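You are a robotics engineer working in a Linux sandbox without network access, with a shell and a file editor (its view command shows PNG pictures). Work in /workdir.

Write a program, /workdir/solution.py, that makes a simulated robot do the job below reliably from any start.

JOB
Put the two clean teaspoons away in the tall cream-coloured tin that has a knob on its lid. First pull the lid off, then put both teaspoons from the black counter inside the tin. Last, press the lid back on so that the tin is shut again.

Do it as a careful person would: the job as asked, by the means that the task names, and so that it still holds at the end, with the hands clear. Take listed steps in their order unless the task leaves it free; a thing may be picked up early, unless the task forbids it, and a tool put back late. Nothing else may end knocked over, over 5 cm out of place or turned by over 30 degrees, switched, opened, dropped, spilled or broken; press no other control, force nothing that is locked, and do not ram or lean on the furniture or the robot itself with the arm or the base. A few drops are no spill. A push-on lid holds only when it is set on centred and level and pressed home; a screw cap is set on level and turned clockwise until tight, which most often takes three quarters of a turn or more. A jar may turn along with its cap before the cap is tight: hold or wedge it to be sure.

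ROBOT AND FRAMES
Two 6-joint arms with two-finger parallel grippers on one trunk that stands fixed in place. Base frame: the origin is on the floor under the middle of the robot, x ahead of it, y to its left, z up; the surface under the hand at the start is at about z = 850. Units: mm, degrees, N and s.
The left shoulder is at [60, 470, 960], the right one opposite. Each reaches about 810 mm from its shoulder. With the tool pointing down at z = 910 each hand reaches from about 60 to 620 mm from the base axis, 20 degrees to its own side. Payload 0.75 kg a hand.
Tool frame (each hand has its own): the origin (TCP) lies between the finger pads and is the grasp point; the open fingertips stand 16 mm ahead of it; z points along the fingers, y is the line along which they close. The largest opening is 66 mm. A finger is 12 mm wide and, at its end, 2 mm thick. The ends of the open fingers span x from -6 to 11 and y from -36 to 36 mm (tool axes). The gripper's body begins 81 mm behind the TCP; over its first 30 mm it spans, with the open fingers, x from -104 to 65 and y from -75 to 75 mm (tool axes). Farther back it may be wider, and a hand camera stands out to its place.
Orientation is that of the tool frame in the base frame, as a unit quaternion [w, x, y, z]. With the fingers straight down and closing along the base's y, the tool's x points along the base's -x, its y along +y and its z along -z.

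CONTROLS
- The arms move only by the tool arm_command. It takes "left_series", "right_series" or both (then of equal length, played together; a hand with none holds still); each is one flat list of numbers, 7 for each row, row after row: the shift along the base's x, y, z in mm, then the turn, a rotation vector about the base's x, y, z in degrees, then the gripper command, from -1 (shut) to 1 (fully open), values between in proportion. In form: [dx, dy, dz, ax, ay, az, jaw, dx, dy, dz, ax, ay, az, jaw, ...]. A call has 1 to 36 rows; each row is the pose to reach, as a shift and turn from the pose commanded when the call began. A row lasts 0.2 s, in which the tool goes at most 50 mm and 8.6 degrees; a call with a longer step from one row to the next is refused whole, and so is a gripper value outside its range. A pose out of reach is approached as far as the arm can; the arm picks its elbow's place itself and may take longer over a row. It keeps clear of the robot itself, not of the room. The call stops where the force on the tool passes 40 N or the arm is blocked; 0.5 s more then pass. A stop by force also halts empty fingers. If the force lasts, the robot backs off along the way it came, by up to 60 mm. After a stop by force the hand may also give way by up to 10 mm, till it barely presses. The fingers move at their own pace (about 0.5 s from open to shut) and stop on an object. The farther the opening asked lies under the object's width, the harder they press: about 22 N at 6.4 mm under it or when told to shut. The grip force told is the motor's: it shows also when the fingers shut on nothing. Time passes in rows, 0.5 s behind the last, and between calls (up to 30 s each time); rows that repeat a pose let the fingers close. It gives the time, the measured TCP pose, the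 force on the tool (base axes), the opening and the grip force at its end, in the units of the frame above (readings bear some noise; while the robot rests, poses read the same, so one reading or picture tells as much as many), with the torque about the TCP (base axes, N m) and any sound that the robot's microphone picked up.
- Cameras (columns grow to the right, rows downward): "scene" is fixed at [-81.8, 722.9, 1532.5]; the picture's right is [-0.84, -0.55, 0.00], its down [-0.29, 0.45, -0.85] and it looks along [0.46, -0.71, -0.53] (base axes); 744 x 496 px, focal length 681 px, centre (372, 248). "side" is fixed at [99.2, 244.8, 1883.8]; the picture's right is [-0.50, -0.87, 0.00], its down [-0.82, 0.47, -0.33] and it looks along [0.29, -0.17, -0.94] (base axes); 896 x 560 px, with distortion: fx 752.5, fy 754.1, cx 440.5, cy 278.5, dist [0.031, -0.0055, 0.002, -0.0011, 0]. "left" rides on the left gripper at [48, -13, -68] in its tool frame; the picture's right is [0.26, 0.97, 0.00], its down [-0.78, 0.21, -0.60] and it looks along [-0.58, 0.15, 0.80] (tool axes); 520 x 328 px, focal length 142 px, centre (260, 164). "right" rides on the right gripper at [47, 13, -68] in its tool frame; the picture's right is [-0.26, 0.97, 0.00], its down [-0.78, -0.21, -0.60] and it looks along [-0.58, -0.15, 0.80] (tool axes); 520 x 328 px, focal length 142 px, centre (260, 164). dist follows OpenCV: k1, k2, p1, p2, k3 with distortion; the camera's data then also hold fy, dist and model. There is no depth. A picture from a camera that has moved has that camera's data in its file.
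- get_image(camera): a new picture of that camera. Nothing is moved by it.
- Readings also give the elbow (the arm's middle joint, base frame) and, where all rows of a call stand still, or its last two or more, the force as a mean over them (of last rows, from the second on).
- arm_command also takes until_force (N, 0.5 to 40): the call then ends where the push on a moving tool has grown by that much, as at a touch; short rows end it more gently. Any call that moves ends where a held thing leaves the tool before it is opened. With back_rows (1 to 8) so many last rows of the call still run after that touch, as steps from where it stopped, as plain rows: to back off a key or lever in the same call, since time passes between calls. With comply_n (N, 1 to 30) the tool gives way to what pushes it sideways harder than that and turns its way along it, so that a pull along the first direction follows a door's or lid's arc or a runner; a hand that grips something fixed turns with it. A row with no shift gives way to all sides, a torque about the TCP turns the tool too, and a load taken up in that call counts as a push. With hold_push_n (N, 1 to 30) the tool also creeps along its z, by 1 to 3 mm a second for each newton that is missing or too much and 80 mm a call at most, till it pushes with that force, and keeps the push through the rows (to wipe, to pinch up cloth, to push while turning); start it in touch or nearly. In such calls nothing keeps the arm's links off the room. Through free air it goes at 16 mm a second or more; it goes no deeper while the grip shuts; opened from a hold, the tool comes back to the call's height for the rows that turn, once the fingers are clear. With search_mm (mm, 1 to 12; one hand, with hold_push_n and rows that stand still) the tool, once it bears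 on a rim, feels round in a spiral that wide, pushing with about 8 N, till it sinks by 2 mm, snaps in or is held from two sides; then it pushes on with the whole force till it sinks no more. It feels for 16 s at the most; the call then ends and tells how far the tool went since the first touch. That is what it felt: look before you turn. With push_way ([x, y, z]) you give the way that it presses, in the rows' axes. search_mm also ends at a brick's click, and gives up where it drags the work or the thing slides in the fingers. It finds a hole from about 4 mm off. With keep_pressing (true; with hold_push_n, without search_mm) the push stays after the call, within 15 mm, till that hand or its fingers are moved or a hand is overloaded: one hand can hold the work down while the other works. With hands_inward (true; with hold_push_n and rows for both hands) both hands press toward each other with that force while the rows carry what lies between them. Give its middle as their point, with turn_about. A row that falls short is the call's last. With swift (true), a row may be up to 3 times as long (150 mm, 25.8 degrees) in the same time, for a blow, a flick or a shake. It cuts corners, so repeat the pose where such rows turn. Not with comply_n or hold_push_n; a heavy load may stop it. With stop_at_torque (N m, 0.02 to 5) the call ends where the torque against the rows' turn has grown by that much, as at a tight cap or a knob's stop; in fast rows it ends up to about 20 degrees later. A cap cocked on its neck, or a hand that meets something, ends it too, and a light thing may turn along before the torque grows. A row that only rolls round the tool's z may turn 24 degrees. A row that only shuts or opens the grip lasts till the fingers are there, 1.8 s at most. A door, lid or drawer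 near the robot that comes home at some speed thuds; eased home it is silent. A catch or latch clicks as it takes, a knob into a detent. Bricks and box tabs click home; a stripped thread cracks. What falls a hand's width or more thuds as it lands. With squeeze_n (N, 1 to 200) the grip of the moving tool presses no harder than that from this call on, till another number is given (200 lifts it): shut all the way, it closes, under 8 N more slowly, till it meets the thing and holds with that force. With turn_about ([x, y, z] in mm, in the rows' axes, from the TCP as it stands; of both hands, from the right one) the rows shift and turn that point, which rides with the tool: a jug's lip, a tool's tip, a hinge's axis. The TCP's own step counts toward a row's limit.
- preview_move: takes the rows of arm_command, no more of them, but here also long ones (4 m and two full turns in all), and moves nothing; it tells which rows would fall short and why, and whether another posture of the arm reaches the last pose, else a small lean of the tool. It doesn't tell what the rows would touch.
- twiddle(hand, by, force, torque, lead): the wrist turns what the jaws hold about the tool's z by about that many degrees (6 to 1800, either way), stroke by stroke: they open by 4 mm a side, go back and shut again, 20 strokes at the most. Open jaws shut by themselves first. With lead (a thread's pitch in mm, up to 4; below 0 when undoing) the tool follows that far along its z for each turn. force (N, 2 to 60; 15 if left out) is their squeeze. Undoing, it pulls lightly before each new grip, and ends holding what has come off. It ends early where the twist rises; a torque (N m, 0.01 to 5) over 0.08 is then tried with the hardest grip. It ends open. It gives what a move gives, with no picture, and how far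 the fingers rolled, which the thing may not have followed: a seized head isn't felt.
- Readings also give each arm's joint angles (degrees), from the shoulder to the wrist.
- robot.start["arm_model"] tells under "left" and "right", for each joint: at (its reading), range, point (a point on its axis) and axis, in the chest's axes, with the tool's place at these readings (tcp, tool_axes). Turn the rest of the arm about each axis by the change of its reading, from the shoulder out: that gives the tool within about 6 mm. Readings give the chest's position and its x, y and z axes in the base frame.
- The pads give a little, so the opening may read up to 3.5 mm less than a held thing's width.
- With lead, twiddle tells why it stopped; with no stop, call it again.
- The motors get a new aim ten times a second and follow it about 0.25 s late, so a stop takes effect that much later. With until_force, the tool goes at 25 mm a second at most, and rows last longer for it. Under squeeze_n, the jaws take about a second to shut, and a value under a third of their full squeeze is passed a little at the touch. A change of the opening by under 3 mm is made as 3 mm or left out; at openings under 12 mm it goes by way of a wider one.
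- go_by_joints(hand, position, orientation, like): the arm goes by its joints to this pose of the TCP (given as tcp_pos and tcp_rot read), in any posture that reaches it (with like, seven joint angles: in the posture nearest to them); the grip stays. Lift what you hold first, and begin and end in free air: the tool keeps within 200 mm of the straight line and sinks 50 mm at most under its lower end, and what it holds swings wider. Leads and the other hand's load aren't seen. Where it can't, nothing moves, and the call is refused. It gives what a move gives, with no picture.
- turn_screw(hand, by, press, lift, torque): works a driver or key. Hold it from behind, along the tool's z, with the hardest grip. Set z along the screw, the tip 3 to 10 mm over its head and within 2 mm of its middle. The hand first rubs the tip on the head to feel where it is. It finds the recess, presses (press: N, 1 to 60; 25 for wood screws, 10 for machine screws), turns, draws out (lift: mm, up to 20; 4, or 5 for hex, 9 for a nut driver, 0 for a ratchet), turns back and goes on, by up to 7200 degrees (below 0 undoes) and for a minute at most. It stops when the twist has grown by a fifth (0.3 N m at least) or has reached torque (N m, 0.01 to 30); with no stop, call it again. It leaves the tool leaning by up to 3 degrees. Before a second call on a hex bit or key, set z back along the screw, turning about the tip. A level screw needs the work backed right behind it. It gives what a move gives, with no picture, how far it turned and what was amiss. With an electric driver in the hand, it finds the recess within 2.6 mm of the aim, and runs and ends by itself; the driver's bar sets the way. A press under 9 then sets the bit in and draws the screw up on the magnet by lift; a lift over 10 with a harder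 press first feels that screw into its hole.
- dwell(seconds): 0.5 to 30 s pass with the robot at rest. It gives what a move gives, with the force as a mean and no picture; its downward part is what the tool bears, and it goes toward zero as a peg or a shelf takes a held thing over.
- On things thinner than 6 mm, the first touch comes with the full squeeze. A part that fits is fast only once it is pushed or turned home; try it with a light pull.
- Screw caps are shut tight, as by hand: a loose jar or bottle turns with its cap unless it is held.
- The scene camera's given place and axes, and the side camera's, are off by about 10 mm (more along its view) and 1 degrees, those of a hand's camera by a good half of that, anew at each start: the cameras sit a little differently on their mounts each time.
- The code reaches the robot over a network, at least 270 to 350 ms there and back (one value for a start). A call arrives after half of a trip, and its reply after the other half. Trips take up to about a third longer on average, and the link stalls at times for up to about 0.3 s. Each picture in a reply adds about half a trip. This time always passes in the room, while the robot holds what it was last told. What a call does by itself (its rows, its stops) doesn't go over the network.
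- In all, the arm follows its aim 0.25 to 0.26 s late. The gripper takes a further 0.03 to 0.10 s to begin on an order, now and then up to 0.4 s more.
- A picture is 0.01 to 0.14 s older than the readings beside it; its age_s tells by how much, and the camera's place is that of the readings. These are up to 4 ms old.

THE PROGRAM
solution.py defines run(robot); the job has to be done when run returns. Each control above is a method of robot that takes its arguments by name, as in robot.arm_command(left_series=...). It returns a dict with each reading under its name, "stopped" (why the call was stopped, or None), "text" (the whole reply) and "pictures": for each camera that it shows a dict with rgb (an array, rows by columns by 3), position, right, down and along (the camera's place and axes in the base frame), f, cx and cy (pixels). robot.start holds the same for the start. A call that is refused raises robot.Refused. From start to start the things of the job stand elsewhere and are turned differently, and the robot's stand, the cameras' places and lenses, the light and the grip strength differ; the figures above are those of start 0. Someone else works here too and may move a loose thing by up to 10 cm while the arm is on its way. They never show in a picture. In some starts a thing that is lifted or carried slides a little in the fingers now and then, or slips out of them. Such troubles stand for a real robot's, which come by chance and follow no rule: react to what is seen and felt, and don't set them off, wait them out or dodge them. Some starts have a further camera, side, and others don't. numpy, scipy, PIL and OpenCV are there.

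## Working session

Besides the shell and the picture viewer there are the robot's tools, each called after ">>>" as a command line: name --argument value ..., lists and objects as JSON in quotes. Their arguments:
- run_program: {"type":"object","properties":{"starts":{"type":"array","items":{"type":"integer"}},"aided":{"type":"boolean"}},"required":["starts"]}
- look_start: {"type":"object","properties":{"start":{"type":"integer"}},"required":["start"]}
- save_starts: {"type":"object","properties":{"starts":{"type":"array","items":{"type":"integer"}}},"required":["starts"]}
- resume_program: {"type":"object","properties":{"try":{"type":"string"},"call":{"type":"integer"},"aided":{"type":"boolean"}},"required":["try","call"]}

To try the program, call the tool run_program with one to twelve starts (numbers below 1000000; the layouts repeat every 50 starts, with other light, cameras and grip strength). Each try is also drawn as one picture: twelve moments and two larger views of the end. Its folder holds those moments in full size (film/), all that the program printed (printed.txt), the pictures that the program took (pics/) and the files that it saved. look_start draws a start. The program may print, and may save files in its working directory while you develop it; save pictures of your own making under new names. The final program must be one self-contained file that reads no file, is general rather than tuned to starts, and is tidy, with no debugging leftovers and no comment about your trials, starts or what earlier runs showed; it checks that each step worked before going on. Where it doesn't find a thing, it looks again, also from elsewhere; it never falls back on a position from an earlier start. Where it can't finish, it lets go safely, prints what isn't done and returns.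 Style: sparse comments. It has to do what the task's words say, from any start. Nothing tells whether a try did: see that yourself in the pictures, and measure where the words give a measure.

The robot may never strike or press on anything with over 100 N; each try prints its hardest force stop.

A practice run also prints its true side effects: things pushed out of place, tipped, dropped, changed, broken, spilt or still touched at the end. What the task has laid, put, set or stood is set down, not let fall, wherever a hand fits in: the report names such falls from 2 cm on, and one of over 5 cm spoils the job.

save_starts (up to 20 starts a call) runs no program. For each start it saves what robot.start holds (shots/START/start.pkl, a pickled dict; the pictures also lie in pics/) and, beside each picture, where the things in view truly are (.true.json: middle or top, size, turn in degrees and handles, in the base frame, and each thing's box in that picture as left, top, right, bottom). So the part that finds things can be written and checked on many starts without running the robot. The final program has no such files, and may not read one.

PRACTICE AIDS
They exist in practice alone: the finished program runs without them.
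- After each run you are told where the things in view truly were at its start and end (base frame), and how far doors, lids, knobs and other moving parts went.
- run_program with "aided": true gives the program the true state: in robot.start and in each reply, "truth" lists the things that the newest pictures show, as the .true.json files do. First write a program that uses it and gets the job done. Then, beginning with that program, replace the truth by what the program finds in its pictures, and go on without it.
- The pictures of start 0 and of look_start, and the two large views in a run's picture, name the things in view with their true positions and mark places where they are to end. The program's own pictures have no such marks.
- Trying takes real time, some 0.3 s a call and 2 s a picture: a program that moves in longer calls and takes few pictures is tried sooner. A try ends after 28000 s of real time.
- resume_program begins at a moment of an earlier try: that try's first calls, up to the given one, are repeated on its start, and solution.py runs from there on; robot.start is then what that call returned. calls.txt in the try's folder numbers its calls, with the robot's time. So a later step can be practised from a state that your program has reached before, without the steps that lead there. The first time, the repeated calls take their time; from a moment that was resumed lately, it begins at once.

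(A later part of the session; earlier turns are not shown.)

View /workdir/tmp/ends.png

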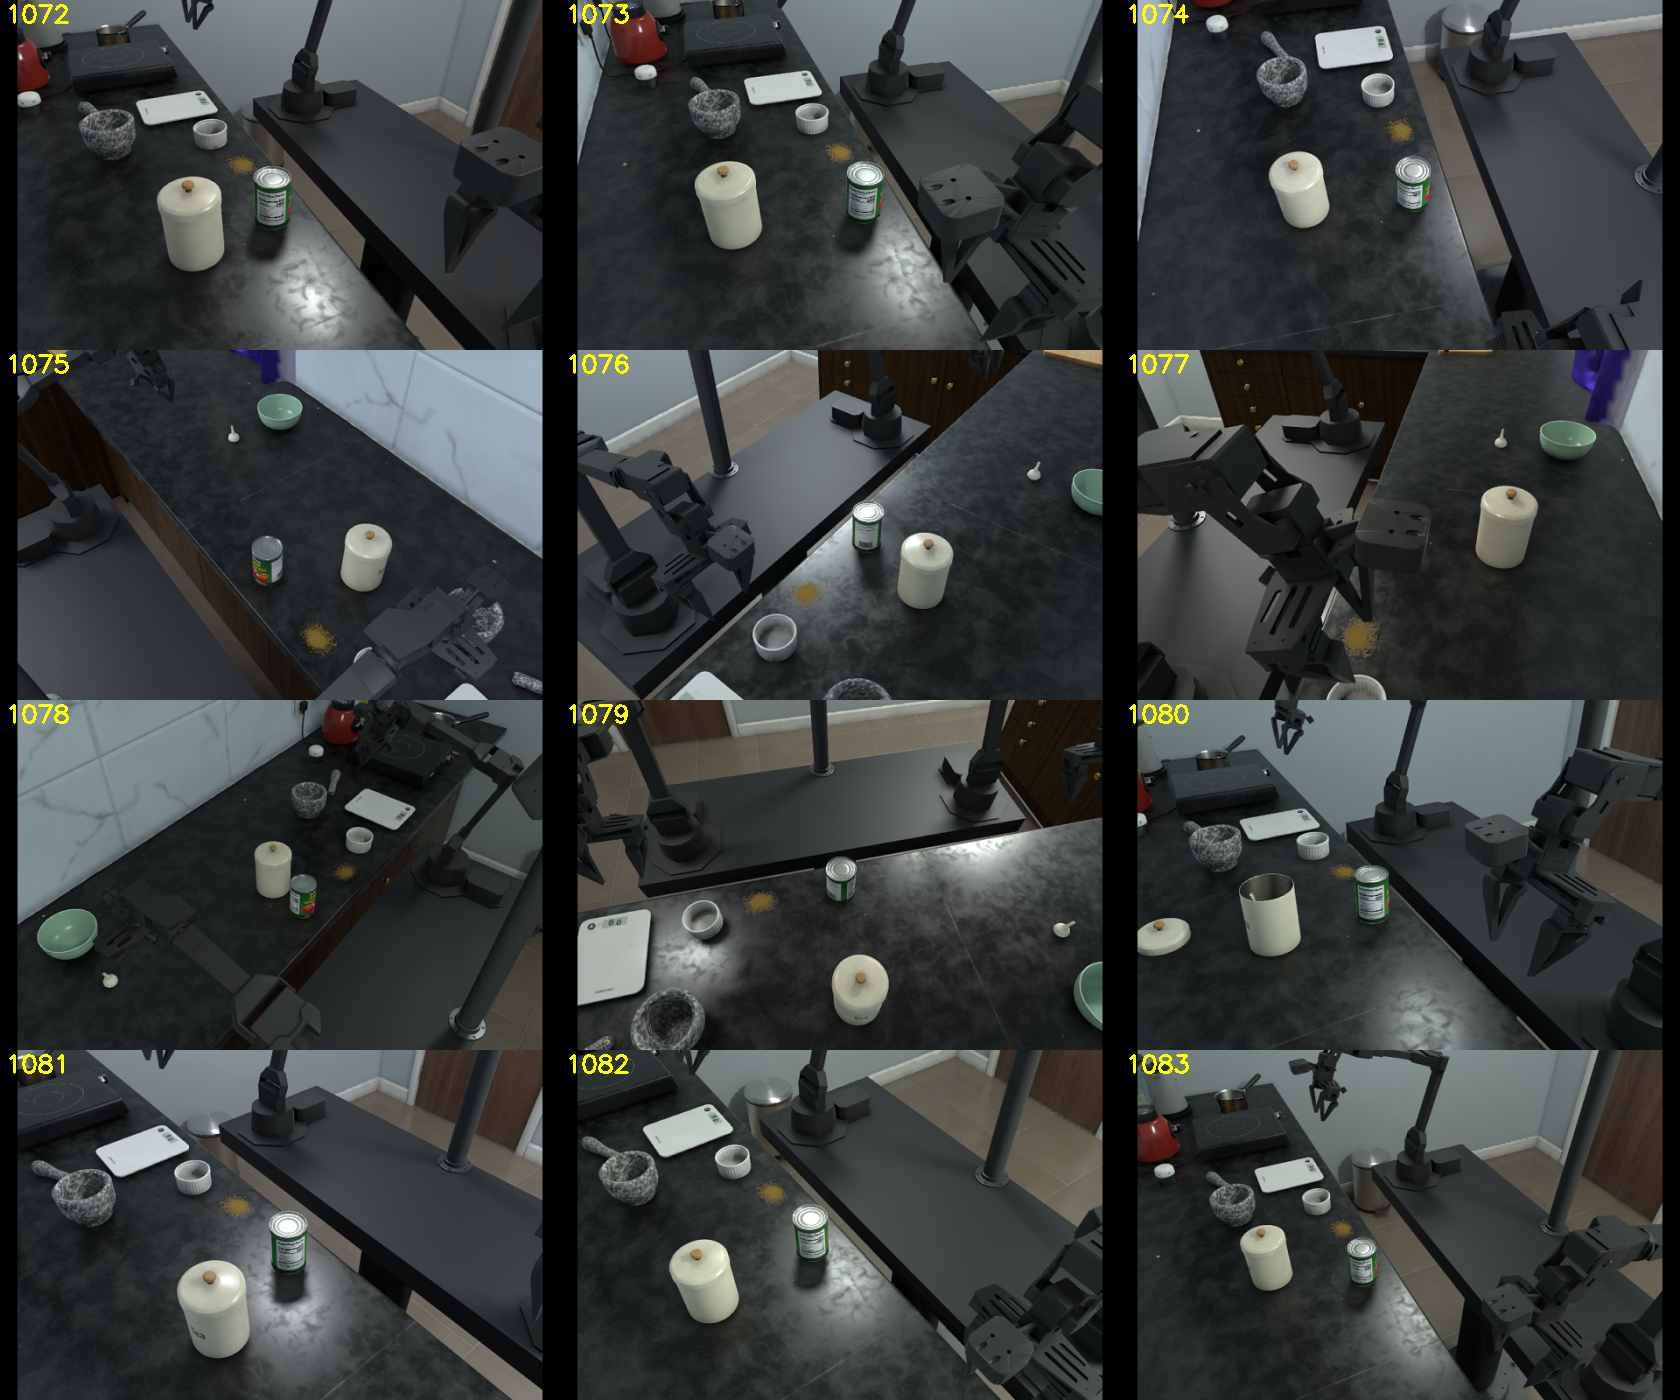

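View /workdir/runs/061_start1080/film.png

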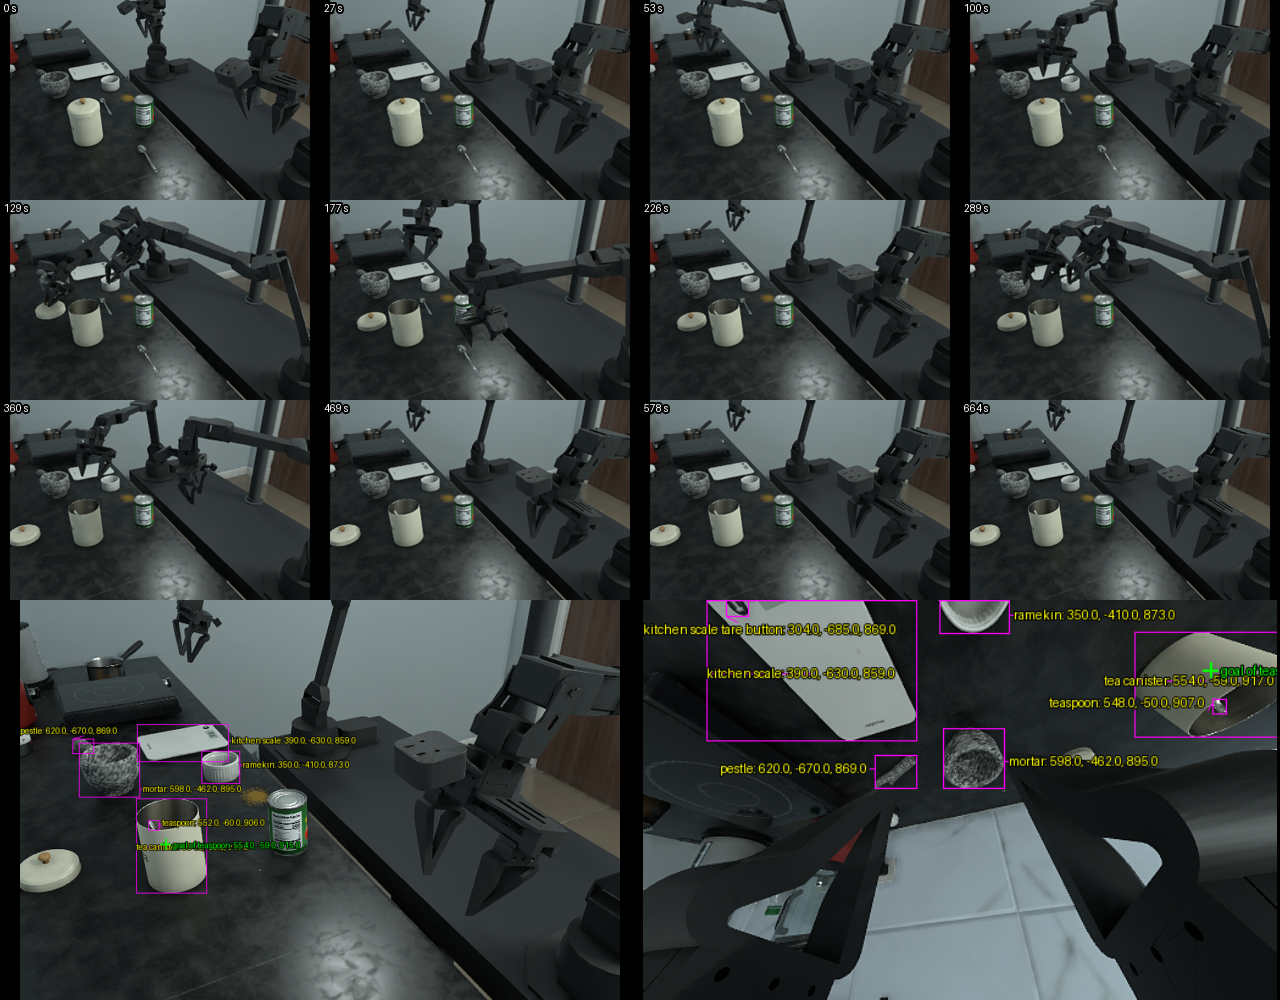

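```bash
cd /workdir && cat src/h_job.py
```

```text
class Hold:
    """Where the lid sits in a hand, kept up to date by that hand's camera."""

    def __init__(self, arm, eyes, lid):
        self.arm, self.eyes = arm, eyes
        self.origin, self.axis = (lid.origin - arm.p) @ arm.axes, lid.axis @ arm.axes
        self.upright = self.axis if lid.axis[2] < math.cos(math.radians(7)) else UP @ arm.axes
        self.look()
        self.bias = turn(np.degrees(np.cross(self.axis, self.upright)))

    def look(self):
        arm = self.arm
        lid = Round(LID, arm.p + arm.axes @ self.origin, arm.axes @ self.axis)
        view = self.eyes.look(arm.side)
        for slack in (8.0, 3.0):
            lid.fit(view, slack, slack, slack)
        check(self.eyes, lid)  #D
        if arm.width < 12:
            arm.load = NOTHING
            raise Failure("the lid slipped out of the fingers")
        if lid.match > 0.4:
            self.origin, self.axis = (lid.origin - arm.p) @ arm.axes, lid.axis @ arm.axes
        arm.load = (lid.parts()[0][1][::3] - arm.p) @ arm.axes

    def pose(self, origin, lean=np.zeros(3), swing=0.0):
        """The tool's pose that puts the lid's origin at a place, turned by lean from level."""
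        upright = self.bias @ self.axis
        axes = tool_axes(self.arm.azimuth(origin) + swing, math.degrees(math.acos(-upright[2])))
        axes = turn(lean) @ turn(np.degrees(np.cross(axes @ upright, UP))) @ axes
        return origin - axes @ self.origin, axes

    def resting(self, spot, swing):
        """The tool's pose with the lid on the counter: level, or on one edge if only that is in reach."""
        for degrees in sorted(range(-30, 31, 3), key=abs):
            lean = degrees * heading(self.arm.azimuth(spot) + swing + 90)
            p, axes = self.pose(spot + LID_RADIUS * math.sin(math.radians(abs(degrees))) * UP, lean, swing)
            steep = -axes[2, 2] > math.cos(math.radians(Planner.TILTS[-1] + 1))
            if steep and self.arm.chain.reaches(np.array([p, p + 60 * UP]), axes, reserve=0.6).all():
                return p, axes
        raise Failure("the lid has slid too far in the fingers")


class Watch:
    """One hand keeps an eye on the tin while the other works over it."""

    def __init__(self, arm, eyes, tin):
        self.arm, self.eyes, self.origin = arm, eyes, tin.origin
        self.post = arm.p, arm.axes
        self.first = eyes.look(arm.side)

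    def drift(self):
        """How far the tin has slid; None if it has been moved more than a little."""
        view = self.eyes.look(self.arm.side)
        view.paint(view.hidden, self.origin + revolve([(72.0, -20.0), (72.0, 90.0)]))
        self.first.hidden = view.hidden
        before, now = (Round(TIN, self.origin).fit(shot, 10.0, 0.5, 0.5) for shot in (self.first, view))
        log("    drift", now.origin - before.origin, before.match, now.match, now.support)  #D
        if now.match < 0.7 * before.match or flat_distance(now.origin, before.origin) > 15:
            return None
        return at_height(now.origin - before.origin, 0.0)


class Job:
    PARKED = 0, 330, 20, 190
    PERCHES = [((45, 450, 24), (45, 400, 0), (15, 500, 15), (25, 290, 0, 130)),
               ((55, 480, 15), (28, 400, 10), (-8, 450, 15), (50, 330, -5))]

    def __init__(self, robot):
        self.link = Link(robot)
        self.arms = [Arm(self.link, side) for side in ("left", "right")]
        self.eyes = Eyes(self.link, self.arms)
        self.room = Room()
        self.plan = Planner(self.arms, self.eyes, self.room)
        self.troubles = (Failure, ValueError, robot.Refused)
        self.perches = itertools.cycle(self.PERCHES)
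        self.spoons, self.unsure = [], False  # those on the counter, and whether they have to be sought afresh
        self.stowed, self.shut = 0, True

    def attempt(self, step, tries=4):
        """Repeats a step until it works; each step begins by looking how things stand."""
        for left in reversed(range(tries)):
            try:
                return step()
            except self.troubles as trouble:
                log("TROUBLE", step.__name__, trouble)  #D
                print("  trouble:", step.__name__, self.link.count, trouble)  #D
                self.clear_hands()
                if not left:
                    raise Failure(str(trouble)) from trouble

    # Getting about

    def travel(self, arm, p, axes):
        if not arm.chain.reaches(p, axes, reserve=1.0):
            raise Failure(f"the {arm.side} hand cannot reach {np.round(p).tolist()}")
        other = self.plan.other(arm)
        if not len(other.load) and self.plan.crowded(arm, p, axes):
            log("  make way")  #D
            self.go(other, *self.perch_pose(other, *self.PARKED))
        self.go(arm, p, axes)

    def go(self, arm, p, axes):
        arm.pursue(lambda: self.plan.route(arm, p, axes, 3.0 if len(arm.load) else 4.5))
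        arm.report("travel", p)  #D

    @staticmethod
    def perch_pose(arm, inward, out, tilt, up=145.0):
        """A pose high over the counter, turned by so many degrees toward the robot's middle."""
        azimuth = -inward * np.sign(arm.shoulder[1])
        return arm.shoulder + out * heading(azimuth) + up * UP, tool_axes(azimuth, tilt)

    def perch(self, arm, *place):
        p, axes = self.perch_pose(arm, *place)
        if np.linalg.norm(arm.p - p) > 15:
            self.travel(arm, p, axes)

    def park(self, *arms):
        for arm in arms:
            self.perch(arm, *self.PARKED)

    def look_at(self, arm, target, swing=0.0, nearest=235):
        if arm.opening < MAX_OPENING:
            arm.grip(MAX_OPENING)
        self.travel(arm, *self.plan.vantage(arm, target, swing, nearest))
        return self.eyes.look(arm.side)

    def clear_hands(self):
        """Lowers whatever is still held onto what lies under it, lets go and draws back."""
        for arm in self.arms:
            with contextlib.suppress(*self.troubles):
                if len(arm.load):
                    depths = np.arange(0.0, 300, 3)
                    gaps = self.plan.gaps(arm, arm.p - depths[:, None] * UP, arm.axes).min(1)
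                    arm.move(arm.p - depths[np.argmax(~(gaps > 3))] * UP, step=10.0, free=False)
            with contextlib.suppress(*self.troubles):
                arm.release(max(arm.opening, 44.0))
                self.park(arm)

    # Finding things

    def tour(self):
        """Views of the counter from both hands and from the fixed cameras."""
        views, perches = [], next(self.perches)
        for arm in self.arms:
            arm.opening = MAX_OPENING
            for place in perches:
                self.perch(arm, *place)
                views.append(self.eyes.look(arm.side))
            self.park(arm)
        return views + [self.eyes.look(name) for name in self.eyes.fixed]

    def circle(self, target):
        """Views of a place from four sides."""
        views = []
        for arm in self.arms:
            for swing in (-22, 22):
                with contextlib.suppress(Failure):
                    views.append(self.look_at(arm, target, swing))
            self.park(arm)
        return views

    def circle_tin(self):
        return self.circle(self.room.tin - 35 * UP)

    def spoons_in(self, views, least=0.8):
        for view in views:
            view.paint(view.hidden, self.room.tin + 1.06 * TIN[0][1])
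        spoons = distinct([spoon for view in views for spoon in find_spoons(view) if spoon.match > least], 85.0)
        log("spoons", [(s.middle, round(s.yaw), round(s.match, 2)) for s in spoons])  #D
        return spoons

    def spot_tin(self, views):
        tins = [tin.origin for view in views if (tin := find_round(view, (SHUT_TIN, OPEN_TIN), RIM))]
        if not tins:
            raise Failure("the tin is nowhere to be seen")
        self.room.tin = at_height(np.median(tins, axis=0), RIM)

    def survey(self):
        for arm in self.arms:
            for inward, tilt in ((18, 55), (5, 65), (30, 60)):
                self.perch(arm, inward, 440, tilt, 200)
                if self.eyes.calibrate(arm):
                    break
            self.park(arm)
        views = self.tour()
        self.spot_tin(views)
        self.room.lid = at_height(self.room.tin, LID_SHUT)
        views += self.circle_tin()
        tins = {view: find_round(view, (SHUT_TIN,), RIM, [self.room.tin]) for view in views}
        tins = {view: tin for view, tin in tins.items() if tin and flat_distance(tin.origin, self.room.tin) < 130}
        skews = {arm.side: hand_skew(arm, [(view, tins[view]) for view in tins if view.name == arm.side])
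                 for arm in self.arms}
        for arm in self.arms:
            log("skew", arm.side, skews[arm.side].angles)  #D
            arm.chain.skew = skews[arm.side]
        for view in views:
            if view.name in skews:
                view.unskew(skews[view.name])
            elif view in tins:
                view.align(tins[view].origin, self.room.tin)
            else:
                continue
            self.room.carve(view)
        self.room.forget(self.room.tin, TIN_RADIUS + 30)
        self.spoons = self.spoons_in(views)
        for spoon in self.spoons:
            for point in spoon.spine():
                self.room.forget(point, 30)

    def locate(self, arm, shapes, origin, nearest=235):
        """Looks closely at the tin or the lid where it was last seen, then from other sides."""
        for swing in (0, -25, 25):
            view = self.look_at(arm, origin + shapes[0][0][1].mean(0) / 2, swing, nearest)
            found = max((Round(shape, origin).fit(view, 25.0) for shape in shapes), key=lambda fit: fit.match)
            if found.match < 0.8 or not found.fits(view):
                found = find_round(view, shapes, origin[2])
            if found:
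                check(self, found.fit(view, 6.0))  #D
                return found.fit(view, 6.0)
        return None

    def find_tin(self, arm):
        """Whether the tin is open or has the lid on, and where this arm has to seek it."""
        tin = self.locate(arm, (OPEN_TIN, SHUT_TIN), self.room.tin)
        if tin is None:
            self.spot_tin(self.tour())
            raise Failure("the tin is not where it was")
        self.room.tin = at_height(tin.origin, RIM)
        if tin.shape is SHUT_TIN:
            self.room.lid = at_height(tin.origin, LID_SHUT)
        return tin

    def find_lid(self, arm):
        lid = None if self.room.lid is None else self.locate(arm, (LID,), at_height(self.room.lid, COUNTER))
        if lid is None:
            lids = [lid for view in self.tour() + self.circle_tin()
                    if (lid := find_round(view, (LID,), COUNTER)) and flat_distance(lid.origin, self.room.tin) > 95]
            if not lids:
                raise Failure("the lid is nowhere to be seen")
            lid = max(lids, key=lambda lid: lid.match * lid.support)
        self.room.lid = at_height(lid.origin, COUNTER)
        return lid

    def seek_spoons(self):
        """Searches the counter afresh, then looks closely at whatever may be a spoon and at the room about it."""
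        views = self.tour() + self.circle_tin()
        for spoon in self.spoons_in(views, 0.6)[:max(2 - self.stowed, 1)]:
            for view in self.circle(spoon.middle):
                self.room.carve(view)
                views.append(view)
        found = self.spoons_in(views, 0.72)
        self.spoons = [spoon for k, spoon in enumerate(found) if self.stowed + k < 2 or spoon.match > 0.8]

    def watch(self, arm):
        """Posts the other hand to watch the tin."""
        other = self.plan.other(arm)
        tin = self.locate(other, (OPEN_TIN, SHUT_TIN), self.room.tin, nearest=320)
        if tin is None:
            raise Failure("the tin is not where it was")
        return Watch(other, self.eyes, tin)

    def drift(self, watch):
        """How far the tin has slid. If it has been moved away, its new place is noted and the step fails."""
        if np.linalg.norm(watch.arm.p - watch.post[0]) > 10:
            self.go(watch.arm, *watch.post)
        drift = watch.drift()
        if drift is None:
            if tin := find_round(self.eyes.look(watch.arm.side), (OPEN_TIN,), RIM):
                self.room.tin = at_height(tin.origin, RIM)
            raise Failure("the tin has been moved")
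        return drift

    # The lid

    def take_lid(self, arm, lid, tilt, swing=0.0):
        """Closes in on the knob by sight and grips it."""
        for back in (70.0, 30.0):
            p, axes = knob_pose(arm, lid.origin + KNOB_RISE * lid.axis, tilt, swing)
            if back > 50:
                self.travel(arm, p - back * axes[:, 2] + 8 * UP, axes)
            else:
                arm.move(p - back * axes[:, 2], axes)
            view = self.eyes.look(arm.side)
            lid = Round(LID, lid.origin, lid.axis).fit(view, 10.0, 6.0, 3.0)
            check(self, lid)  #D
            if lid.match < 0.35 or lid.lacks_knob(view):
                raise Failure("the lid is not where it was")
        arm.settle(*knob_pose(arm, lid.origin + KNOB_RISE * lid.axis, tilt, swing))
        arm.grip(0.0)
        if not 14 < arm.width < 25:
            raise Failure("the fingers missed the knob")
        self.room.lid = None
        return Hold(arm, self.eyes, lid)

    def leave_lid(self, arm, origin):
        arm.release(MAX_OPENING)
        self.room.lid = origin
        arm.move(arm.p - 50 * arm.axes[:, 2] + 20 * UP, free=False)

    def lay_lid(self, hold, carry):
        arm, carry = carry.arm, self.plan.lid_rest(self.spoons, carry)
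        p, axes = hold.resting(carry.spot, carry.swing)
        self.travel(arm, p + 60 * UP, axes)
        hold.look()
        p, axes = hold.resting(carry.spot, carry.swing)
        arm.move(p + 14 * UP, axes, 10.0, free=False)
        arm.touch_down(p, axes)
        arm.relax(0.5)
        self.leave_lid(arm, carry.spot)

    def pull_lid(self, carry):
        arm = carry.arm
        log("carry", arm.side, carry.spot, carry.tilt, carry.swing, carry.cost)  #D
        watch = self.watch(arm)
        lid = Round(LID, self.find_tin(arm).origin + (LID_SHUT - RIM) * UP)
        hold = self.take_lid(arm, lid, carry.tilt)
        start = arm.p
        arm.move(start + 38 * UP, step=6.0, free=False)
        self.shut = False
        try:
            self.drift(watch)
        except Failure:
            if self.link.lid_sound != "pop":  # the tin has come up with its lid
                arm.move(start, step=6.0, free=False)
                self.leave_lid(arm, at_height(self.room.tin, LID_SHUT))
                raise
        hold.look()
        self.lay_lid(hold, carry)

    def open_tin(self):
        """Ends with the tin seen open and its lid seen on the counter."""
        arm = min(self.arms, key=lambda arm: flat_distance(arm.shoulder, self.room.tin))
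        self.park(self.plan.other(arm))
        if self.find_tin(arm).shape is SHUT_TIN:
            carry = self.plan.lid_removal(self.spoons)
            arm = carry.arm
            self.pull_lid(carry)
            if self.find_tin(arm).shape is SHUT_TIN:
                raise Failure("the lid is still on the tin")
        return arm, self.find_lid(arm)

    def seat_lid(self, arm, hold, rim, side):
        """Hooks the lid over the rim on one side, levels it and presses; True once it has snapped home."""
        out = heading(arm.azimuth(rim) + side)
        hook = [(14, 26, 12), (14, 16, 12), (14, 4, 12), (-3, 4, 12), (-6, -7, 0), (0, -8, 0)]
        poses = [hold.pose(rim + shift * out + rise * UP, lean * np.cross(UP, out)) for shift, rise, lean in hook]
        if not all(arm.chain.reaches(*pose, reserve=0.8) for pose in poses):
            return False
        # A twist under pressure lets a spoon that stands upright slide down.
        press = [(14, 0), (18, 0), (22, 0), (26, 0), (24, 8), (24, 0), (24, -8), (26, 0), (30, 0), (34, 0)]
        presses = [hold.pose(rim - depth * UP, swing=swing) for depth, swing in press]
        poses += [pose for pose in presses if arm.chain.reaches(*pose, reserve=0.8)]
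        log("  hook", side)  #D
        arm.move(*poses[0])
        arm.settle(*poses[1])
        lid_check(self, arm, hold, rim)  #D
        self.link.lid_sound = None
        for pose in poses[2:]:
            done = arm.move(*pose, step=4.0, free=False)
            if self.link.lid_sound == "snap":
                return True
            if not done:
                break
        print("  no snap", self.link.count)  #D
        arm.move(*hold.pose(rim + 32 * UP), step=6.0, free=False)
        return False

    def sight_rim(self, arm, tilt):
        """The rim as seen from nearly the posture in which the lid will be set on it."""
        p, axes = knob_pose(arm, self.room.tin + (KNOB_RISE + 5) * UP, tilt)
        self.travel(arm, p - 35 * axes[:, 2] - 45 * heading(arm.azimuth(p)), axes)
        rim = Round(OPEN_TIN, self.room.tin).fit(self.eyes.look(arm.side), 10.0, 6.0, 3.0)
        check(self, rim)  #D
        return rim.origin if rim.match > 0.6 and rim.support > 40 else self.room.tin

    def pass_lid(self):
        """Moves the lid on the counter, into the reach of a hand that reaches the tin."""
        for view in self.tour() + self.circle_tin():
            if view.tool:
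                self.room.carve(view)
        carry = self.plan.lid_relay(self.spoons)
        log("relay", carry.arm.side, carry.spot, carry.tilt, carry.swing, carry.cost)  #D
        self.park(self.plan.other(carry.arm))
        hold = self.take_lid(carry.arm, self.find_lid(carry.arm), carry.tilt, carry.swing)
        carry.arm.move(carry.arm.p + 55 * UP, step=10.0, free=False)
        self.lay_lid(hold, carry)
        self.park(carry.arm)

    def close_tin(self):
        looker, lid = self.open_tin()
        if self.plan.closing_costs(self.room.lid[None])[0] == np.inf:
            self.pass_lid()
            looker, lid = self.open_tin()
        carry = self.plan.lid_return()
        arm = carry.arm
        log("carry", arm.side, carry.spot, carry.tilt, carry.swing, carry.cost)  #D
        if arm is not looker:
            lid = self.find_lid(arm)
        watch = self.watch(arm)
        self.find_tin(arm)
        rim = self.sight_rim(arm, carry.tilt)
        hold = self.take_lid(arm, lid, carry.tilt, carry.swing)
        try:
            arm.move(arm.p + 55 * UP, step=10.0, free=False)
            self.travel(arm, *hold.pose(rim + 32 * UP))
            for side in (180, 90, -90):
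                hold.look()
                if self.seat_lid(arm, hold, rim + self.drift(watch), side):
                    break
            else:
                raise Failure("the lid does not go home")
        except self.troubles:
            if len(arm.load):
                self.lay_lid(hold, carry)
            raise
        self.leave_lid(arm, at_height(rim, LID_SHUT))
        if self.find_tin(arm).shape is not SHUT_TIN or self.link.lid_sound != "snap":
            raise Failure("the lid did not stay on")
        self.shut = True

    # The spoons

    def sight_spoon(self, arm, spoon, search):
        view = self.eyes.look(arm.side)
        across = heading(spoon.yaw + 90)
        guesses = [Spoon(spoon.middle + shift * across, spoon.yaw) for shift in (0, -8, 8, -16, 16, -24, 24)]
        guesses += [seen for seen in (find_spoons(view) if search else [])
                    if flat_distance(seen.middle, spoon.middle) < 40 and abs(wrap(seen.yaw - spoon.yaw)) < 20]
        seen = max((guess.refitted(view, close=True) for guess in guesses), key=lambda seen: seen.match)
        check(self, seen)  #D
        if seen.match < 0.62:
            raise Failure("a teaspoon is not where it was")
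        return seen

    def take_spoon(self, arm, grasp, spoon):
        """Closes in on a spoon by sight and pinches its handle; gives the place where it lay."""
        self.plan.misses.append((grasp, spoon.middle))
        p, axes = grasp.pose(spoon)
        self.travel(arm, over(arm, p, 100), axes)
        arm.opening = SPOON_OPENING
        for look in range(4):
            before, spoon = spoon, self.sight_spoon(arm, spoon, search=not look)
            if look and abs((spoon.middle - before.middle) @ heading(spoon.yaw + 90)) < 6:
                break
            p, axes = grasp.pose(spoon)
            arm.move(p + 30 * UP, axes, 15.0)
        spoon.middle[2] = (spoon.middle[2] + COUNTER) / 2
        p, axes = grasp.pose(spoon)
        arm.move(p + 14 * UP, axes, 7.0)
        arm.touch_down(p, axes)
        arm.relax(0.65)
        arm.grip(0.0)
        if not 3.0 < arm.width < 14:
            arm.grip(SPOON_OPENING)
            arm.move(over(arm, p, 60), axes, 10.0, free=False)
            raise Failure("the fingers missed a teaspoon")
        self.plan.misses.pop()
        arm.load = grasp.load()
        arm.move(p + 25 * UP, axes, 8.0, free=False)
        arm.move(over(arm, p, 70), axes)
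        return spoon

    def lay_spoon(self, arm, grasp, spoon):
        p, axes = grasp.pose(spoon)
        self.travel(arm, over(arm, p, 70), axes)
        arm.move(p + 35 * UP, axes)
        arm.move(p + 16 * UP, axes, 10.0, free=False)
        arm.touch_down(p, axes)
        arm.relax(0.65)
        arm.release(SPOON_OPENING)
        arm.move(p + 35 * UP, axes, 10.0, free=False)
        arm.move(over(arm, p, 70), axes)

    def insert(self, arm, grasp, drop, watch):
        self.travel(arm, self.room.tin + drop.entry, drop.axes)
        tin = self.room.tin + self.drift(watch)
        arm.settle(tin + drop.entry, drop.axes, 3.0, tries=2)
        spoon_check(self, arm)  #D
        arm.move(tin + drop.end, drop.axes, 10.0, free=False)
        spoon_check(self, arm)  #D
        arm.release(grasp.release)
        arm.move(tin + drop.entry, drop.axes, free=False)

    def stow_spoon(self):
        self.park(*self.arms)
        if self.unsure or not self.spoons:
            self.seek_spoons()
        if not self.spoons:
            if self.stowed < 2:
                raise Failure("no teaspoon is to be seen on the counter")
            return
        self.unsure = True
        spoon, *others = self.spoons
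        pick = self.plan.pick(spoon, others)
        if pick.stage:
            log("detour", pick.arm.side, pick.grasp, pick.stage.middle, pick.stage.yaw)  #D
            self.take_spoon(pick.arm, pick.grasp, spoon)
            self.lay_spoon(pick.arm, pick.grasp, pick.stage)
            self.park(pick.arm)
            spoon, pick = pick.stage, self.plan.pick(pick.stage, others, detour=False)
        arm, grasp = pick.arm, pick.grasp
        self.find_tin(arm)
        drop = self.plan.drop(arm, grasp)
        if drop is None:
            raise Failure("the tin is out of reach with a teaspoon")
        log("stow", arm.side, grasp, drop.cost)  #D
        watch = self.watch(arm)
        spoon = self.take_spoon(arm, grasp, spoon)
        try:
            self.insert(arm, grasp, drop, watch)
        except self.troubles:
            if len(arm.load):
                self.lay_spoon(arm, grasp, self.plan.put_back(arm, grasp, spoon, others))
            elif flat_distance(arm.p, self.room.tin + drop.end) < 60:
                self.stowed += 1
            raise
        self.stowed += 1
        self.find_tin(arm)
        self.spoons = distinct(others + self.spoons_in([self.eyes.look(side) for side in self.eyes.mounts]), 85.0)
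        self.unsure = len(self.spoons) > len(others)

    def work(self):
        self.attempt(self.survey, 3)
        self.attempt(self.open_tin)
        try:
            for _ in range(5):
                if self.spoons or self.stowed < 2:
                    self.attempt(self.stow_spoon, 5)
        finally:
            self.attempt(self.close_tin)
            self.clear_hands()


def run(robot):
    job = Job(robot)
    try:
        job.work()
    except Failure as failure:
        print(f"Stopped: {failure}.")
    if job.spoons or job.stowed < 2:
        print("Not done: the teaspoons are not both in the tin.")
    if not job.shut:
        print("Not done: the tin is not shut.")
```

```bash
cd /workdir && cat src/g_plan.py
```

```text
@dataclass(frozen=True)
class Grasp:
    """How to pinch a spoon: how far from the handle's end, which end leads, and the fingers' lean toward that end."""

    station: float
    bowl_first: bool
    lean: float

    def poses(self, middles, yaws):
        """The tool's poses, with the fingertips on the counter, for spoons that lie so."""
        axes = tool_axes(180 * self.bowl_first, -self.lean)
        p = [self.station - SPOON_LENGTH / 2, 0.0, 0.0] - axes @ (FINGERTIP - [0.1 * self.lean, 0.0, 0.0])
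        p[2] = -(finger_hull(0.0, 1)[:4] @ axes[2]).min()
        turns = turn(np.multiply.outer(yaws, UP))
        return middles + turns @ p, turns @ axes

    def pose(self, spoon):
        return self.poses(spoon.middle, spoon.yaw)

    def load(self):
        """The held spoon's spine in the tool frame, the leading end first."""
        spoon = Spoon(np.zeros(3), 0.0)
        p, axes = self.pose(spoon)
        return ((spoon.spine() - p) @ axes)[::-1 if self.bowl_first else 1]

    @property
    def release(self):
        """The opening through which the trailing end can slide."""
        return 22.0 if self.bowl_first else 44.0

    @property
    def cost(self):
        return 0.2 * abs(self.lean) + 0.5 * abs(self.station - 50) + 25 * (self.station < 45)


GRASPS = [Grasp(*values) for values in itertools.product((45, 56, 68, 78, 87), (True, False),
                                                         (-36, -30, -24, -12, 0, 12, 24, 30, 36))]
GRASPS.append(Grasp(38, True, 36))  # reaches farthest, but has little to pinch


@dataclass
class Drop:
    """A straight way into the tin: the tool's places at its two ends, from the middle of the rim."""

    entry: np.ndarray
    end: np.ndarray
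    axes: np.ndarray
    cost: float


@dataclass
class Pick:
    """The next move of a spoon: into the tin, or to a stage on the counter from which it can go in."""

    cost: float
    arm: Arm
    grasp: Grasp
    stage: Spoon = None


@dataclass
class Carry:
    """A hold on the lid's knob: the fingers' tilt, and how far they are swung aside at its spot on the counter."""

    cost: float
    arm: Arm
    tilt: float
    swing: float
    spot: np.ndarray


def knob_pose(arm, knob, tilt, swing=0.0):
    axes = tool_axes(arm.azimuth(knob) + swing, tilt)
    return knob - axes @ [3.0, 0.0, 2.0 + 0.12 * max(48 - tilt, 0)], axes


def over(arm, p, rise):
    """A place over another; a high one lies a little toward the shoulder, to stay in reach."""
    return p + rise * UP - 0.5 * max(rise - 35, 0) * heading(arm.azimuth(p))


def tightness(gap):
    return np.where(gap > 3, 2 * np.maximum(26 - gap, 0) + 6 * np.maximum(12 - gap, 0), np.inf)


def squeeze(gap):
    return 2 * tightness(gap) + np.maximum(48 - gap, 0)


class Planner:
    """Finds poses and ways that the arms reach without touching anything."""

    DETOUR = 55.0
    TILTS, SWINGS = range(36, 67, 3), range(-45, 46, 15)  # of the fingers on the knob

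    def __init__(self, arms, eyes, room):
        self.arms, self.eyes, self.room = arms, eyes, room
        self.misses = []  # grasps that have failed, and where

    def other(self, arm):
        return self.arms[arm is self.arms[0]]

    def arm_gap(self, arm, points):
        """Distance from the other arm."""
        other = self.other(arm)
        elbow, wrist = other.chain.links(other.p, other.axes)
        palm = other.p - 50 * other.axes[:, 2]
        return np.minimum(rod_gap(points, elbow, wrist) - 55, rod_gap(points, wrist, palm) - 90)

    def gaps(self, arm, p, axes):
        """For tool poses: how near the forearm, the hand and its load each come to each kind of obstacle."""
        elbow, wrist = arm.chain.links(p, axes)
        gaps = [self.room.gap(0.3 * elbow + 0.7 * wrist) - 40]
        for part in (HAND, np.vstack([finger_points(arm.opening), arm.load])):
            points = placed(part, p, axes)
            gaps += [gap.min(-1) for gap in (self.room.clutter_gap(points), self.room.tin_gap(points),
                                             points[..., 2] - COUNTER, self.arm_gap(arm, points))]
        return np.stack(gaps, -1)

    def crowded(self, arm, p, axes):
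        """Whether the other arm is near the way to a pose."""
        places, turns = arm.chain.forward(np.linspace(arm.q, arm.chain.inverse(p, axes), 8)[1:])
        points = placed(np.vstack([HAND, arm.load]), np.array([places, places + 80 * UP]), turns)
        return self.arm_gap(arm, points).min() < 20

    @staticmethod
    def raised(arm, q, height):
        """A posture lifted to a height: straight up if that is in easy reach, else back toward the shoulder."""
        p, axes = arm.chain.forward(q)
        rise = max(height - p[2], 0.0)
        places = p + rise * (UP - np.multiply.outer([0.0, 0.25, 0.5], heading(arm.azimuth(p))))
        places = places[arm.chain.reaches(places, axes, reserve=1.0)]
        if len(places):
            return arm.chain.inverse(places[np.argmin(arm.chain.stretch(places, axes))], axes)
        swung = q + rise * np.array([0, -0.1, 0, 0, 0.1, 0])
        return np.clip(swung, Chain.LOWEST - Chain.RESERVE, Chain.HIGHEST + Chain.RESERVE)

    def route(self, arm, p, axes, pace):
        """Postures from the present one to a pose, over an arch as high as needed."""
        start, goal, routes = arm.q, arm.chain.inverse(p, axes), []
        for height in (0, *range(960, 1300, 30)):
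            corners = np.vstack([start, self.raised(arm, start, height), self.raised(arm, goal, height), goal])
            legs = np.abs(np.diff(corners, axis=0) / [1, 1, 1.4, 1.8, 1.8, 1.8]).max(1)
            lengths = np.append(0, np.cumsum(legs + 1e-6))
            parts = np.linspace(0, 1, math.ceil(1.3 * lengths[-1] / pace) + 2)
            parts -= 0.42 * np.sin(2 * np.pi * parts) / (2 * np.pi)
            path = np.column_stack([np.interp(parts * lengths[-1], lengths, column) for column in corners.T])
            places, turns = arm.chain.forward(path)
            gaps = self.gaps(arm, places, turns)
            needed = [gaps[end] - 5 + 0.25 * np.linalg.norm(places - places[end], axis=1)[:, None] for end in (0, -1)]
            spare = (gaps - np.minimum(28, np.minimum(*needed))).min()
            if spare >= 0:
                return path[1:]
            routes.append((spare, path[1:]))
        spare, path = max(routes, key=lambda route: route[0] - 0.05 * len(route[1]))
        log("  tight route", spare, self.gaps(arm, *arm.chain.forward(path)).min(0).clip(max=99).round().tolist())  #D
        if spare < -18:
            raise Failure(f"no free way for the {arm.side} hand")
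        return path

    def vantage(self, arm, target, swing=0.0, nearest=235):
        """A pose from which the hand's camera sees a place just past the fingertips."""
        azimuth = arm.azimuth(target) + swing
        for distance, dip in itertools.product(range(nearest, 600, 20), (44, 36, 52, 28, 62)):
            axes = tool_axes(azimuth, 80 - dip)
            camera = target - distance * tool_axes(azimuth, 90 - dip)[:, 2]
            p = camera - axes @ self.eyes.mounts[arm.side][0]
            if arm.chain.reaches(p, axes) and self.gaps(arm, p, axes).min() > 35:
                return p, axes
        raise Failure(f"the {arm.side} hand finds no place to look from")

    def tin_holds(self):
        """The arms and tilts of the fingers with which the lid can be worked over the tin, and their costs."""
        knob, holds = self.room.tin + KNOB_RISE * UP, {}
        for arm, tilt in itertools.product(self.arms, self.TILTS):
            high = knob_pose(arm, knob + 28 * UP, tilt)
            if arm.chain.reaches(*high, reserve=0.7):
                holds[arm, tilt] = 3 * arm.chain.stretch(*high) + 1.5 * abs(tilt - 48)
        return holds

    def knob_costs(self, arm, tilt, spots):
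        """How poor a hold is for a lid at these spots on the counter, with a row for each swing of the fingers."""
        costs = np.full((len(self.SWINGS), len(spots)), np.inf)
        for row, swing in zip(costs, self.SWINGS):
            p, axes = knob_pose(arm, spots + KNOB_RISE * UP, tilt, swing)
            places = np.array([p, p + 70 * UP, p - 70 * axes[..., 2] + 10 * UP, p + 20 * heading(arm.azimuth(p))])
            usable = arm.chain.reaches(places, axes).all(0)
            places, axes = places[:, usable], axes[usable]
            points = placed(HAND, places[:3], axes)
            gaps = np.minimum(self.room.clutter_gap(points), post_gap(points, self.room.tin, TIN_RADIUS, RIM))
            row[usable] = squeeze(gaps.min((0, 2))) + 2 * arm.chain.stretch(places, axes).max(0) + 0.15 * abs(swing)
        return costs + 4 * max(tilt - 60, 0)  # with flatter fingers the hand comes close to the counter

    def closing_costs(self, spots):
        """How hard it is to take the lid from each of these spots to the tin."""
        costs = [self.knob_costs(*hold, spots).min(0) + cost for hold, cost in self.tin_holds().items()]
        return np.min([np.full(len(spots), np.inf), *costs], axis=0)

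    def carry(self, holds, spots, costs=0.0):
        """The best of these holds and of these spots for the lid, where both have costs of their own."""
        carries = []
        for (arm, tilt), cost in holds.items():
            total = self.knob_costs(arm, tilt, spots) + costs + cost
            swing, spot = np.unravel_index(total.argmin(), total.shape)
            carries.append(Carry(total.min(), arm, tilt, self.SWINGS[swing], spots[spot]))
        best = min(carries, key=lambda carry: carry.cost, default=None)
        if best is None or best.cost == np.inf:
            raise Failure("there is no way to carry the lid")
        return best

    def lid_spots(self, spoons):
        """Bare places for the lid, and their costs: best near the tin, but out of the way of the spoons."""
        tin, spots = self.room.tin, self.room.spots(3)
        spots = spots[self.room.bare(spots) > 68]
        if not len(spots):
            raise Failure("there is no free place for the lid")
        front = min([tin[0]] + [spoon.middle[0] + 60 for spoon in spoons])
        shaft = revolve([(LID_RADIUS, rise) for rise in (20.0, 55.0, 90.0)])
        costs = squeeze(self.room.gap(spots[:, None] + shaft).min(1)) + 0.1 * flat_distance(spots, tin)
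        costs += 0.5 * np.maximum(100 - self.room.bare(spots), 0) + np.maximum(front - spots[:, 0], 0)
        for spoon in spoons:
            costs += 0.6 * np.maximum(190 - flat_distance(spots, spoon.middle), 0)
        return spots, costs

    def lid_removal(self, spoons):
        return self.carry(self.tin_holds(), *self.lid_spots(spoons))

    def lid_return(self):
        return self.carry(self.tin_holds(), self.room.lid[None])

    def lid_rest(self, spoons, held):
        """Where to lay the lid that is in a hand, if possible so that it can be taken to the tin again."""
        hold, (spots, costs) = (held.arm, held.tilt), self.lid_spots(spoons)
        if hold not in self.tin_holds():
            costs += np.minimum(self.closing_costs(spots), 1000)
        return self.carry({hold: 0.0}, spots, costs)

    def lid_relay(self, spoons):
        """The hold with which to bring the lid to a place from which it can be taken to the tin."""
        spots, costs = self.lid_spots(spoons)
        costs += self.closing_costs(spots)
        holds = itertools.product(self.arms, self.TILTS)
        return self.carry({hold: (self.knob_costs(*hold, spots) + costs).min() for hold in holds}, self.room.lid[None])

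    def grasp_costs(self, arm, grasp, middles, yaws):
        """How poor a grasp is for each of these spoons; infinite where it or the way down to it is barred."""
        p, axes = grasp.poses(middles, yaws)
        places = np.array([over(arm, p, rise) for rise in (-12, 0, 35, 70, 100)])
        usable = arm.chain.reaches(places, axes).all(0)
        places, axes = places[1:, usable], axes[usable]
        fingers = placed(finger_points(SPOON_OPENING), places, axes)
        near = np.where(fingers[..., 2] > COUNTER + 50, self.room.gap(fingers), self.room.tin_gap(fingers))
        hand = placed(HAND, places, axes)
        near = np.minimum(near.min(-1), np.minimum(self.room.gap(hand), hand[..., 2] - COUNTER).min(-1))
        costs = np.full(len(p), np.inf)
        costs[usable] = tightness(near.min(0))
        misses = sum(flat_distance(middles, place) < 25 for missed, place in self.misses if missed == grasp)
        return costs + grasp.cost + 40 * misses

    def drop(self, arm, grasp):
        """The way into the tin that lets the spoon go low, and so slanted that it settles under the rim."""
        tin, load = self.room.tin, grasp.load()
        spine = load[0] - load[-1]
        slant, foot, height, back, swing = grid([-32, -25, -18, *range(18, 54, 7)], np.arange(0.0, 29, 7),
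                                                np.arange(35.0, 106, 7), [0.0, 0.35, 0.7, 1.0],
                                                [-17, -8, 0, 8, 17]).reshape(-1, 5).T
        foot = foot * np.sign(slant)
        mouth = foot - back * np.tan(np.radians(slant)) * (TIN_HEIGHT + 18 - height)
        turns = turn((arm.azimuth(tin) + swing)[:, None] * UP)
        pitch = math.degrees(math.atan2(spine[2], spine[0])) - slant
        ahead, axes = turns[..., 0], turns @ turn(pitch[:, None] * heading(90)) @ tool_axes(0, 90)
        end = foot[:, None] * ahead + (height - TIN_HEIGHT)[:, None] * UP - axes @ load[0]
        entry = mouth[:, None] * ahead + 18 * UP - axes @ load[0]
        weight = np.linalg.norm((end + axes @ load[5 if grasp.bowl_first else 9])[:, :2], axis=1)
        cost = (0.6 * height + 0.7 * np.abs(mouth) + 1.5 * np.maximum(21 - np.abs(foot), 0) + 0.3 * np.abs(swing)
                + 2 * np.maximum(weight - 20, 0) + 25 * (not grasp.bowl_first))
        ends = tin + np.array([entry, end])
        usable = (np.abs(mouth) < 28) & (weight < 40) & arm.chain.reaches(ends, axes, reserve=0.8).all(0)
        ends, axes = ends[:, usable], axes[usable]
        inside = placed(np.vstack([finger_points(grasp.release), load]), ends[1], axes)
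        gap = self.room.tin_gap(inside, hollow=True).min(1)
        stretch = np.maximum(Chain.LOWEST - arm.chain.inverse(ends, axes), 0).max((0, 2))
        cost = cost[usable] + 3 * np.maximum(19 - gap, 0) + 7 * stretch
        for k in sorted(np.flatnonzero(gap > 11), key=lambda k: cost[k]):
            if self.room.gap(placed(HAND, np.linspace(*ends[:, k], 3), axes[k])).min() > 12:
                return Drop(*(ends[:, k] - tin), axes[k], cost[k])
        return None

    def pick(self, spoon, others, detour=True):
        """The cheapest way to get a spoon into the tin, at once or after laying it down elsewhere."""
        drops = {(arm, grasp): drop.cost for arm in self.arms for grasp in GRASPS
                 if grasp.lean >= 0 and (drop := self.drop(arm, grasp))}
        here = {(arm, grasp): self.grasp_costs(arm, grasp, spoon.middle[None], [spoon.yaw])[0]
                for arm in self.arms for grasp in GRASPS}
        picks = [Pick(here[key] + cost, *key) for key, cost in drops.items()]
        if detour and drops and min(pick.cost for pick in picks) > min(drops.values()) + self.DETOUR:
            picks += self.detours(spoon, others, here, drops)
        best = min(picks, key=lambda pick: pick.cost, default=None)
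        if best is None or best.cost == np.inf:
            raise Failure("there is no way to get a teaspoon into the tin")
        return best

    def stages(self, spoon, others):
        """Middles and yaws at which the spoon could lie on the counter."""
        spots = self.room.spots(4)
        spots = spots[np.linalg.norm(spots - spoon.middle, axis=1) < 450]
        middles, yaws = np.repeat(spots, 18, axis=0), np.tile(np.arange(0.0, 360, 20), len(spots))
        spines = placed(Spoon(np.zeros(3), 0.0).spine()[::2], middles, turn(yaws[:, None] * UP))
        vacated = rod_gap(spines, spoon.place(0), spoon.place(SPOON_LENGTH)) < 55
        free = (vacated | (self.room.bare(spines) > 28)) & (self.room.gap(spines + 40 * UP) > 22)
        for other in others:
            free &= rod_gap(spines, other.place(0), other.place(SPOON_LENGTH)) > 70
        return middles[free.all(1)], yaws[free.all(1)]

    def put_back(self, arm, grasp, spoon, others):
        """A stage near the place from which the held spoon was taken."""
        middles, yaws = self.stages(spoon, others)
        costs = self.grasp_costs(arm, grasp, middles, yaws) + 0.2 * flat_distance(middles, spoon.middle)
        if not np.isfinite(costs).any():
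            raise Failure("there is no free place for a teaspoon")
        best = np.argmin(costs + 0.2 * np.abs(wrap(yaws - spoon.yaw)))
        return Spoon(middles[best], yaws[best])

    def detours(self, spoon, others, here, drops):
        middles, yaws = self.stages(spoon, others)
        onward = np.full(len(yaws), np.inf)
        for arm in self.arms:
            for key in sorted((key for key in drops if key[0] is arm), key=lambda key: drops[key] + key[1].cost)[:5]:
                onward = np.minimum(onward, self.grasp_costs(*key, middles, yaws) + drops[key])
        middles, yaws, onward = (column[np.isfinite(onward)] for column in (middles, yaws, onward))
        onward += self.DETOUR + 0.03 * np.linalg.norm(middles - spoon.middle, axis=1)
        picks = []
        for key in sorted(here, key=here.get)[:14] if len(onward) else []:
            costs = here[key] + self.grasp_costs(*key, middles, yaws) - key[1].cost + onward
            picks.append(Pick(costs.min(), *key, Spoon(middles[costs.argmin()], yaws[costs.argmin()])))
        return picks
```

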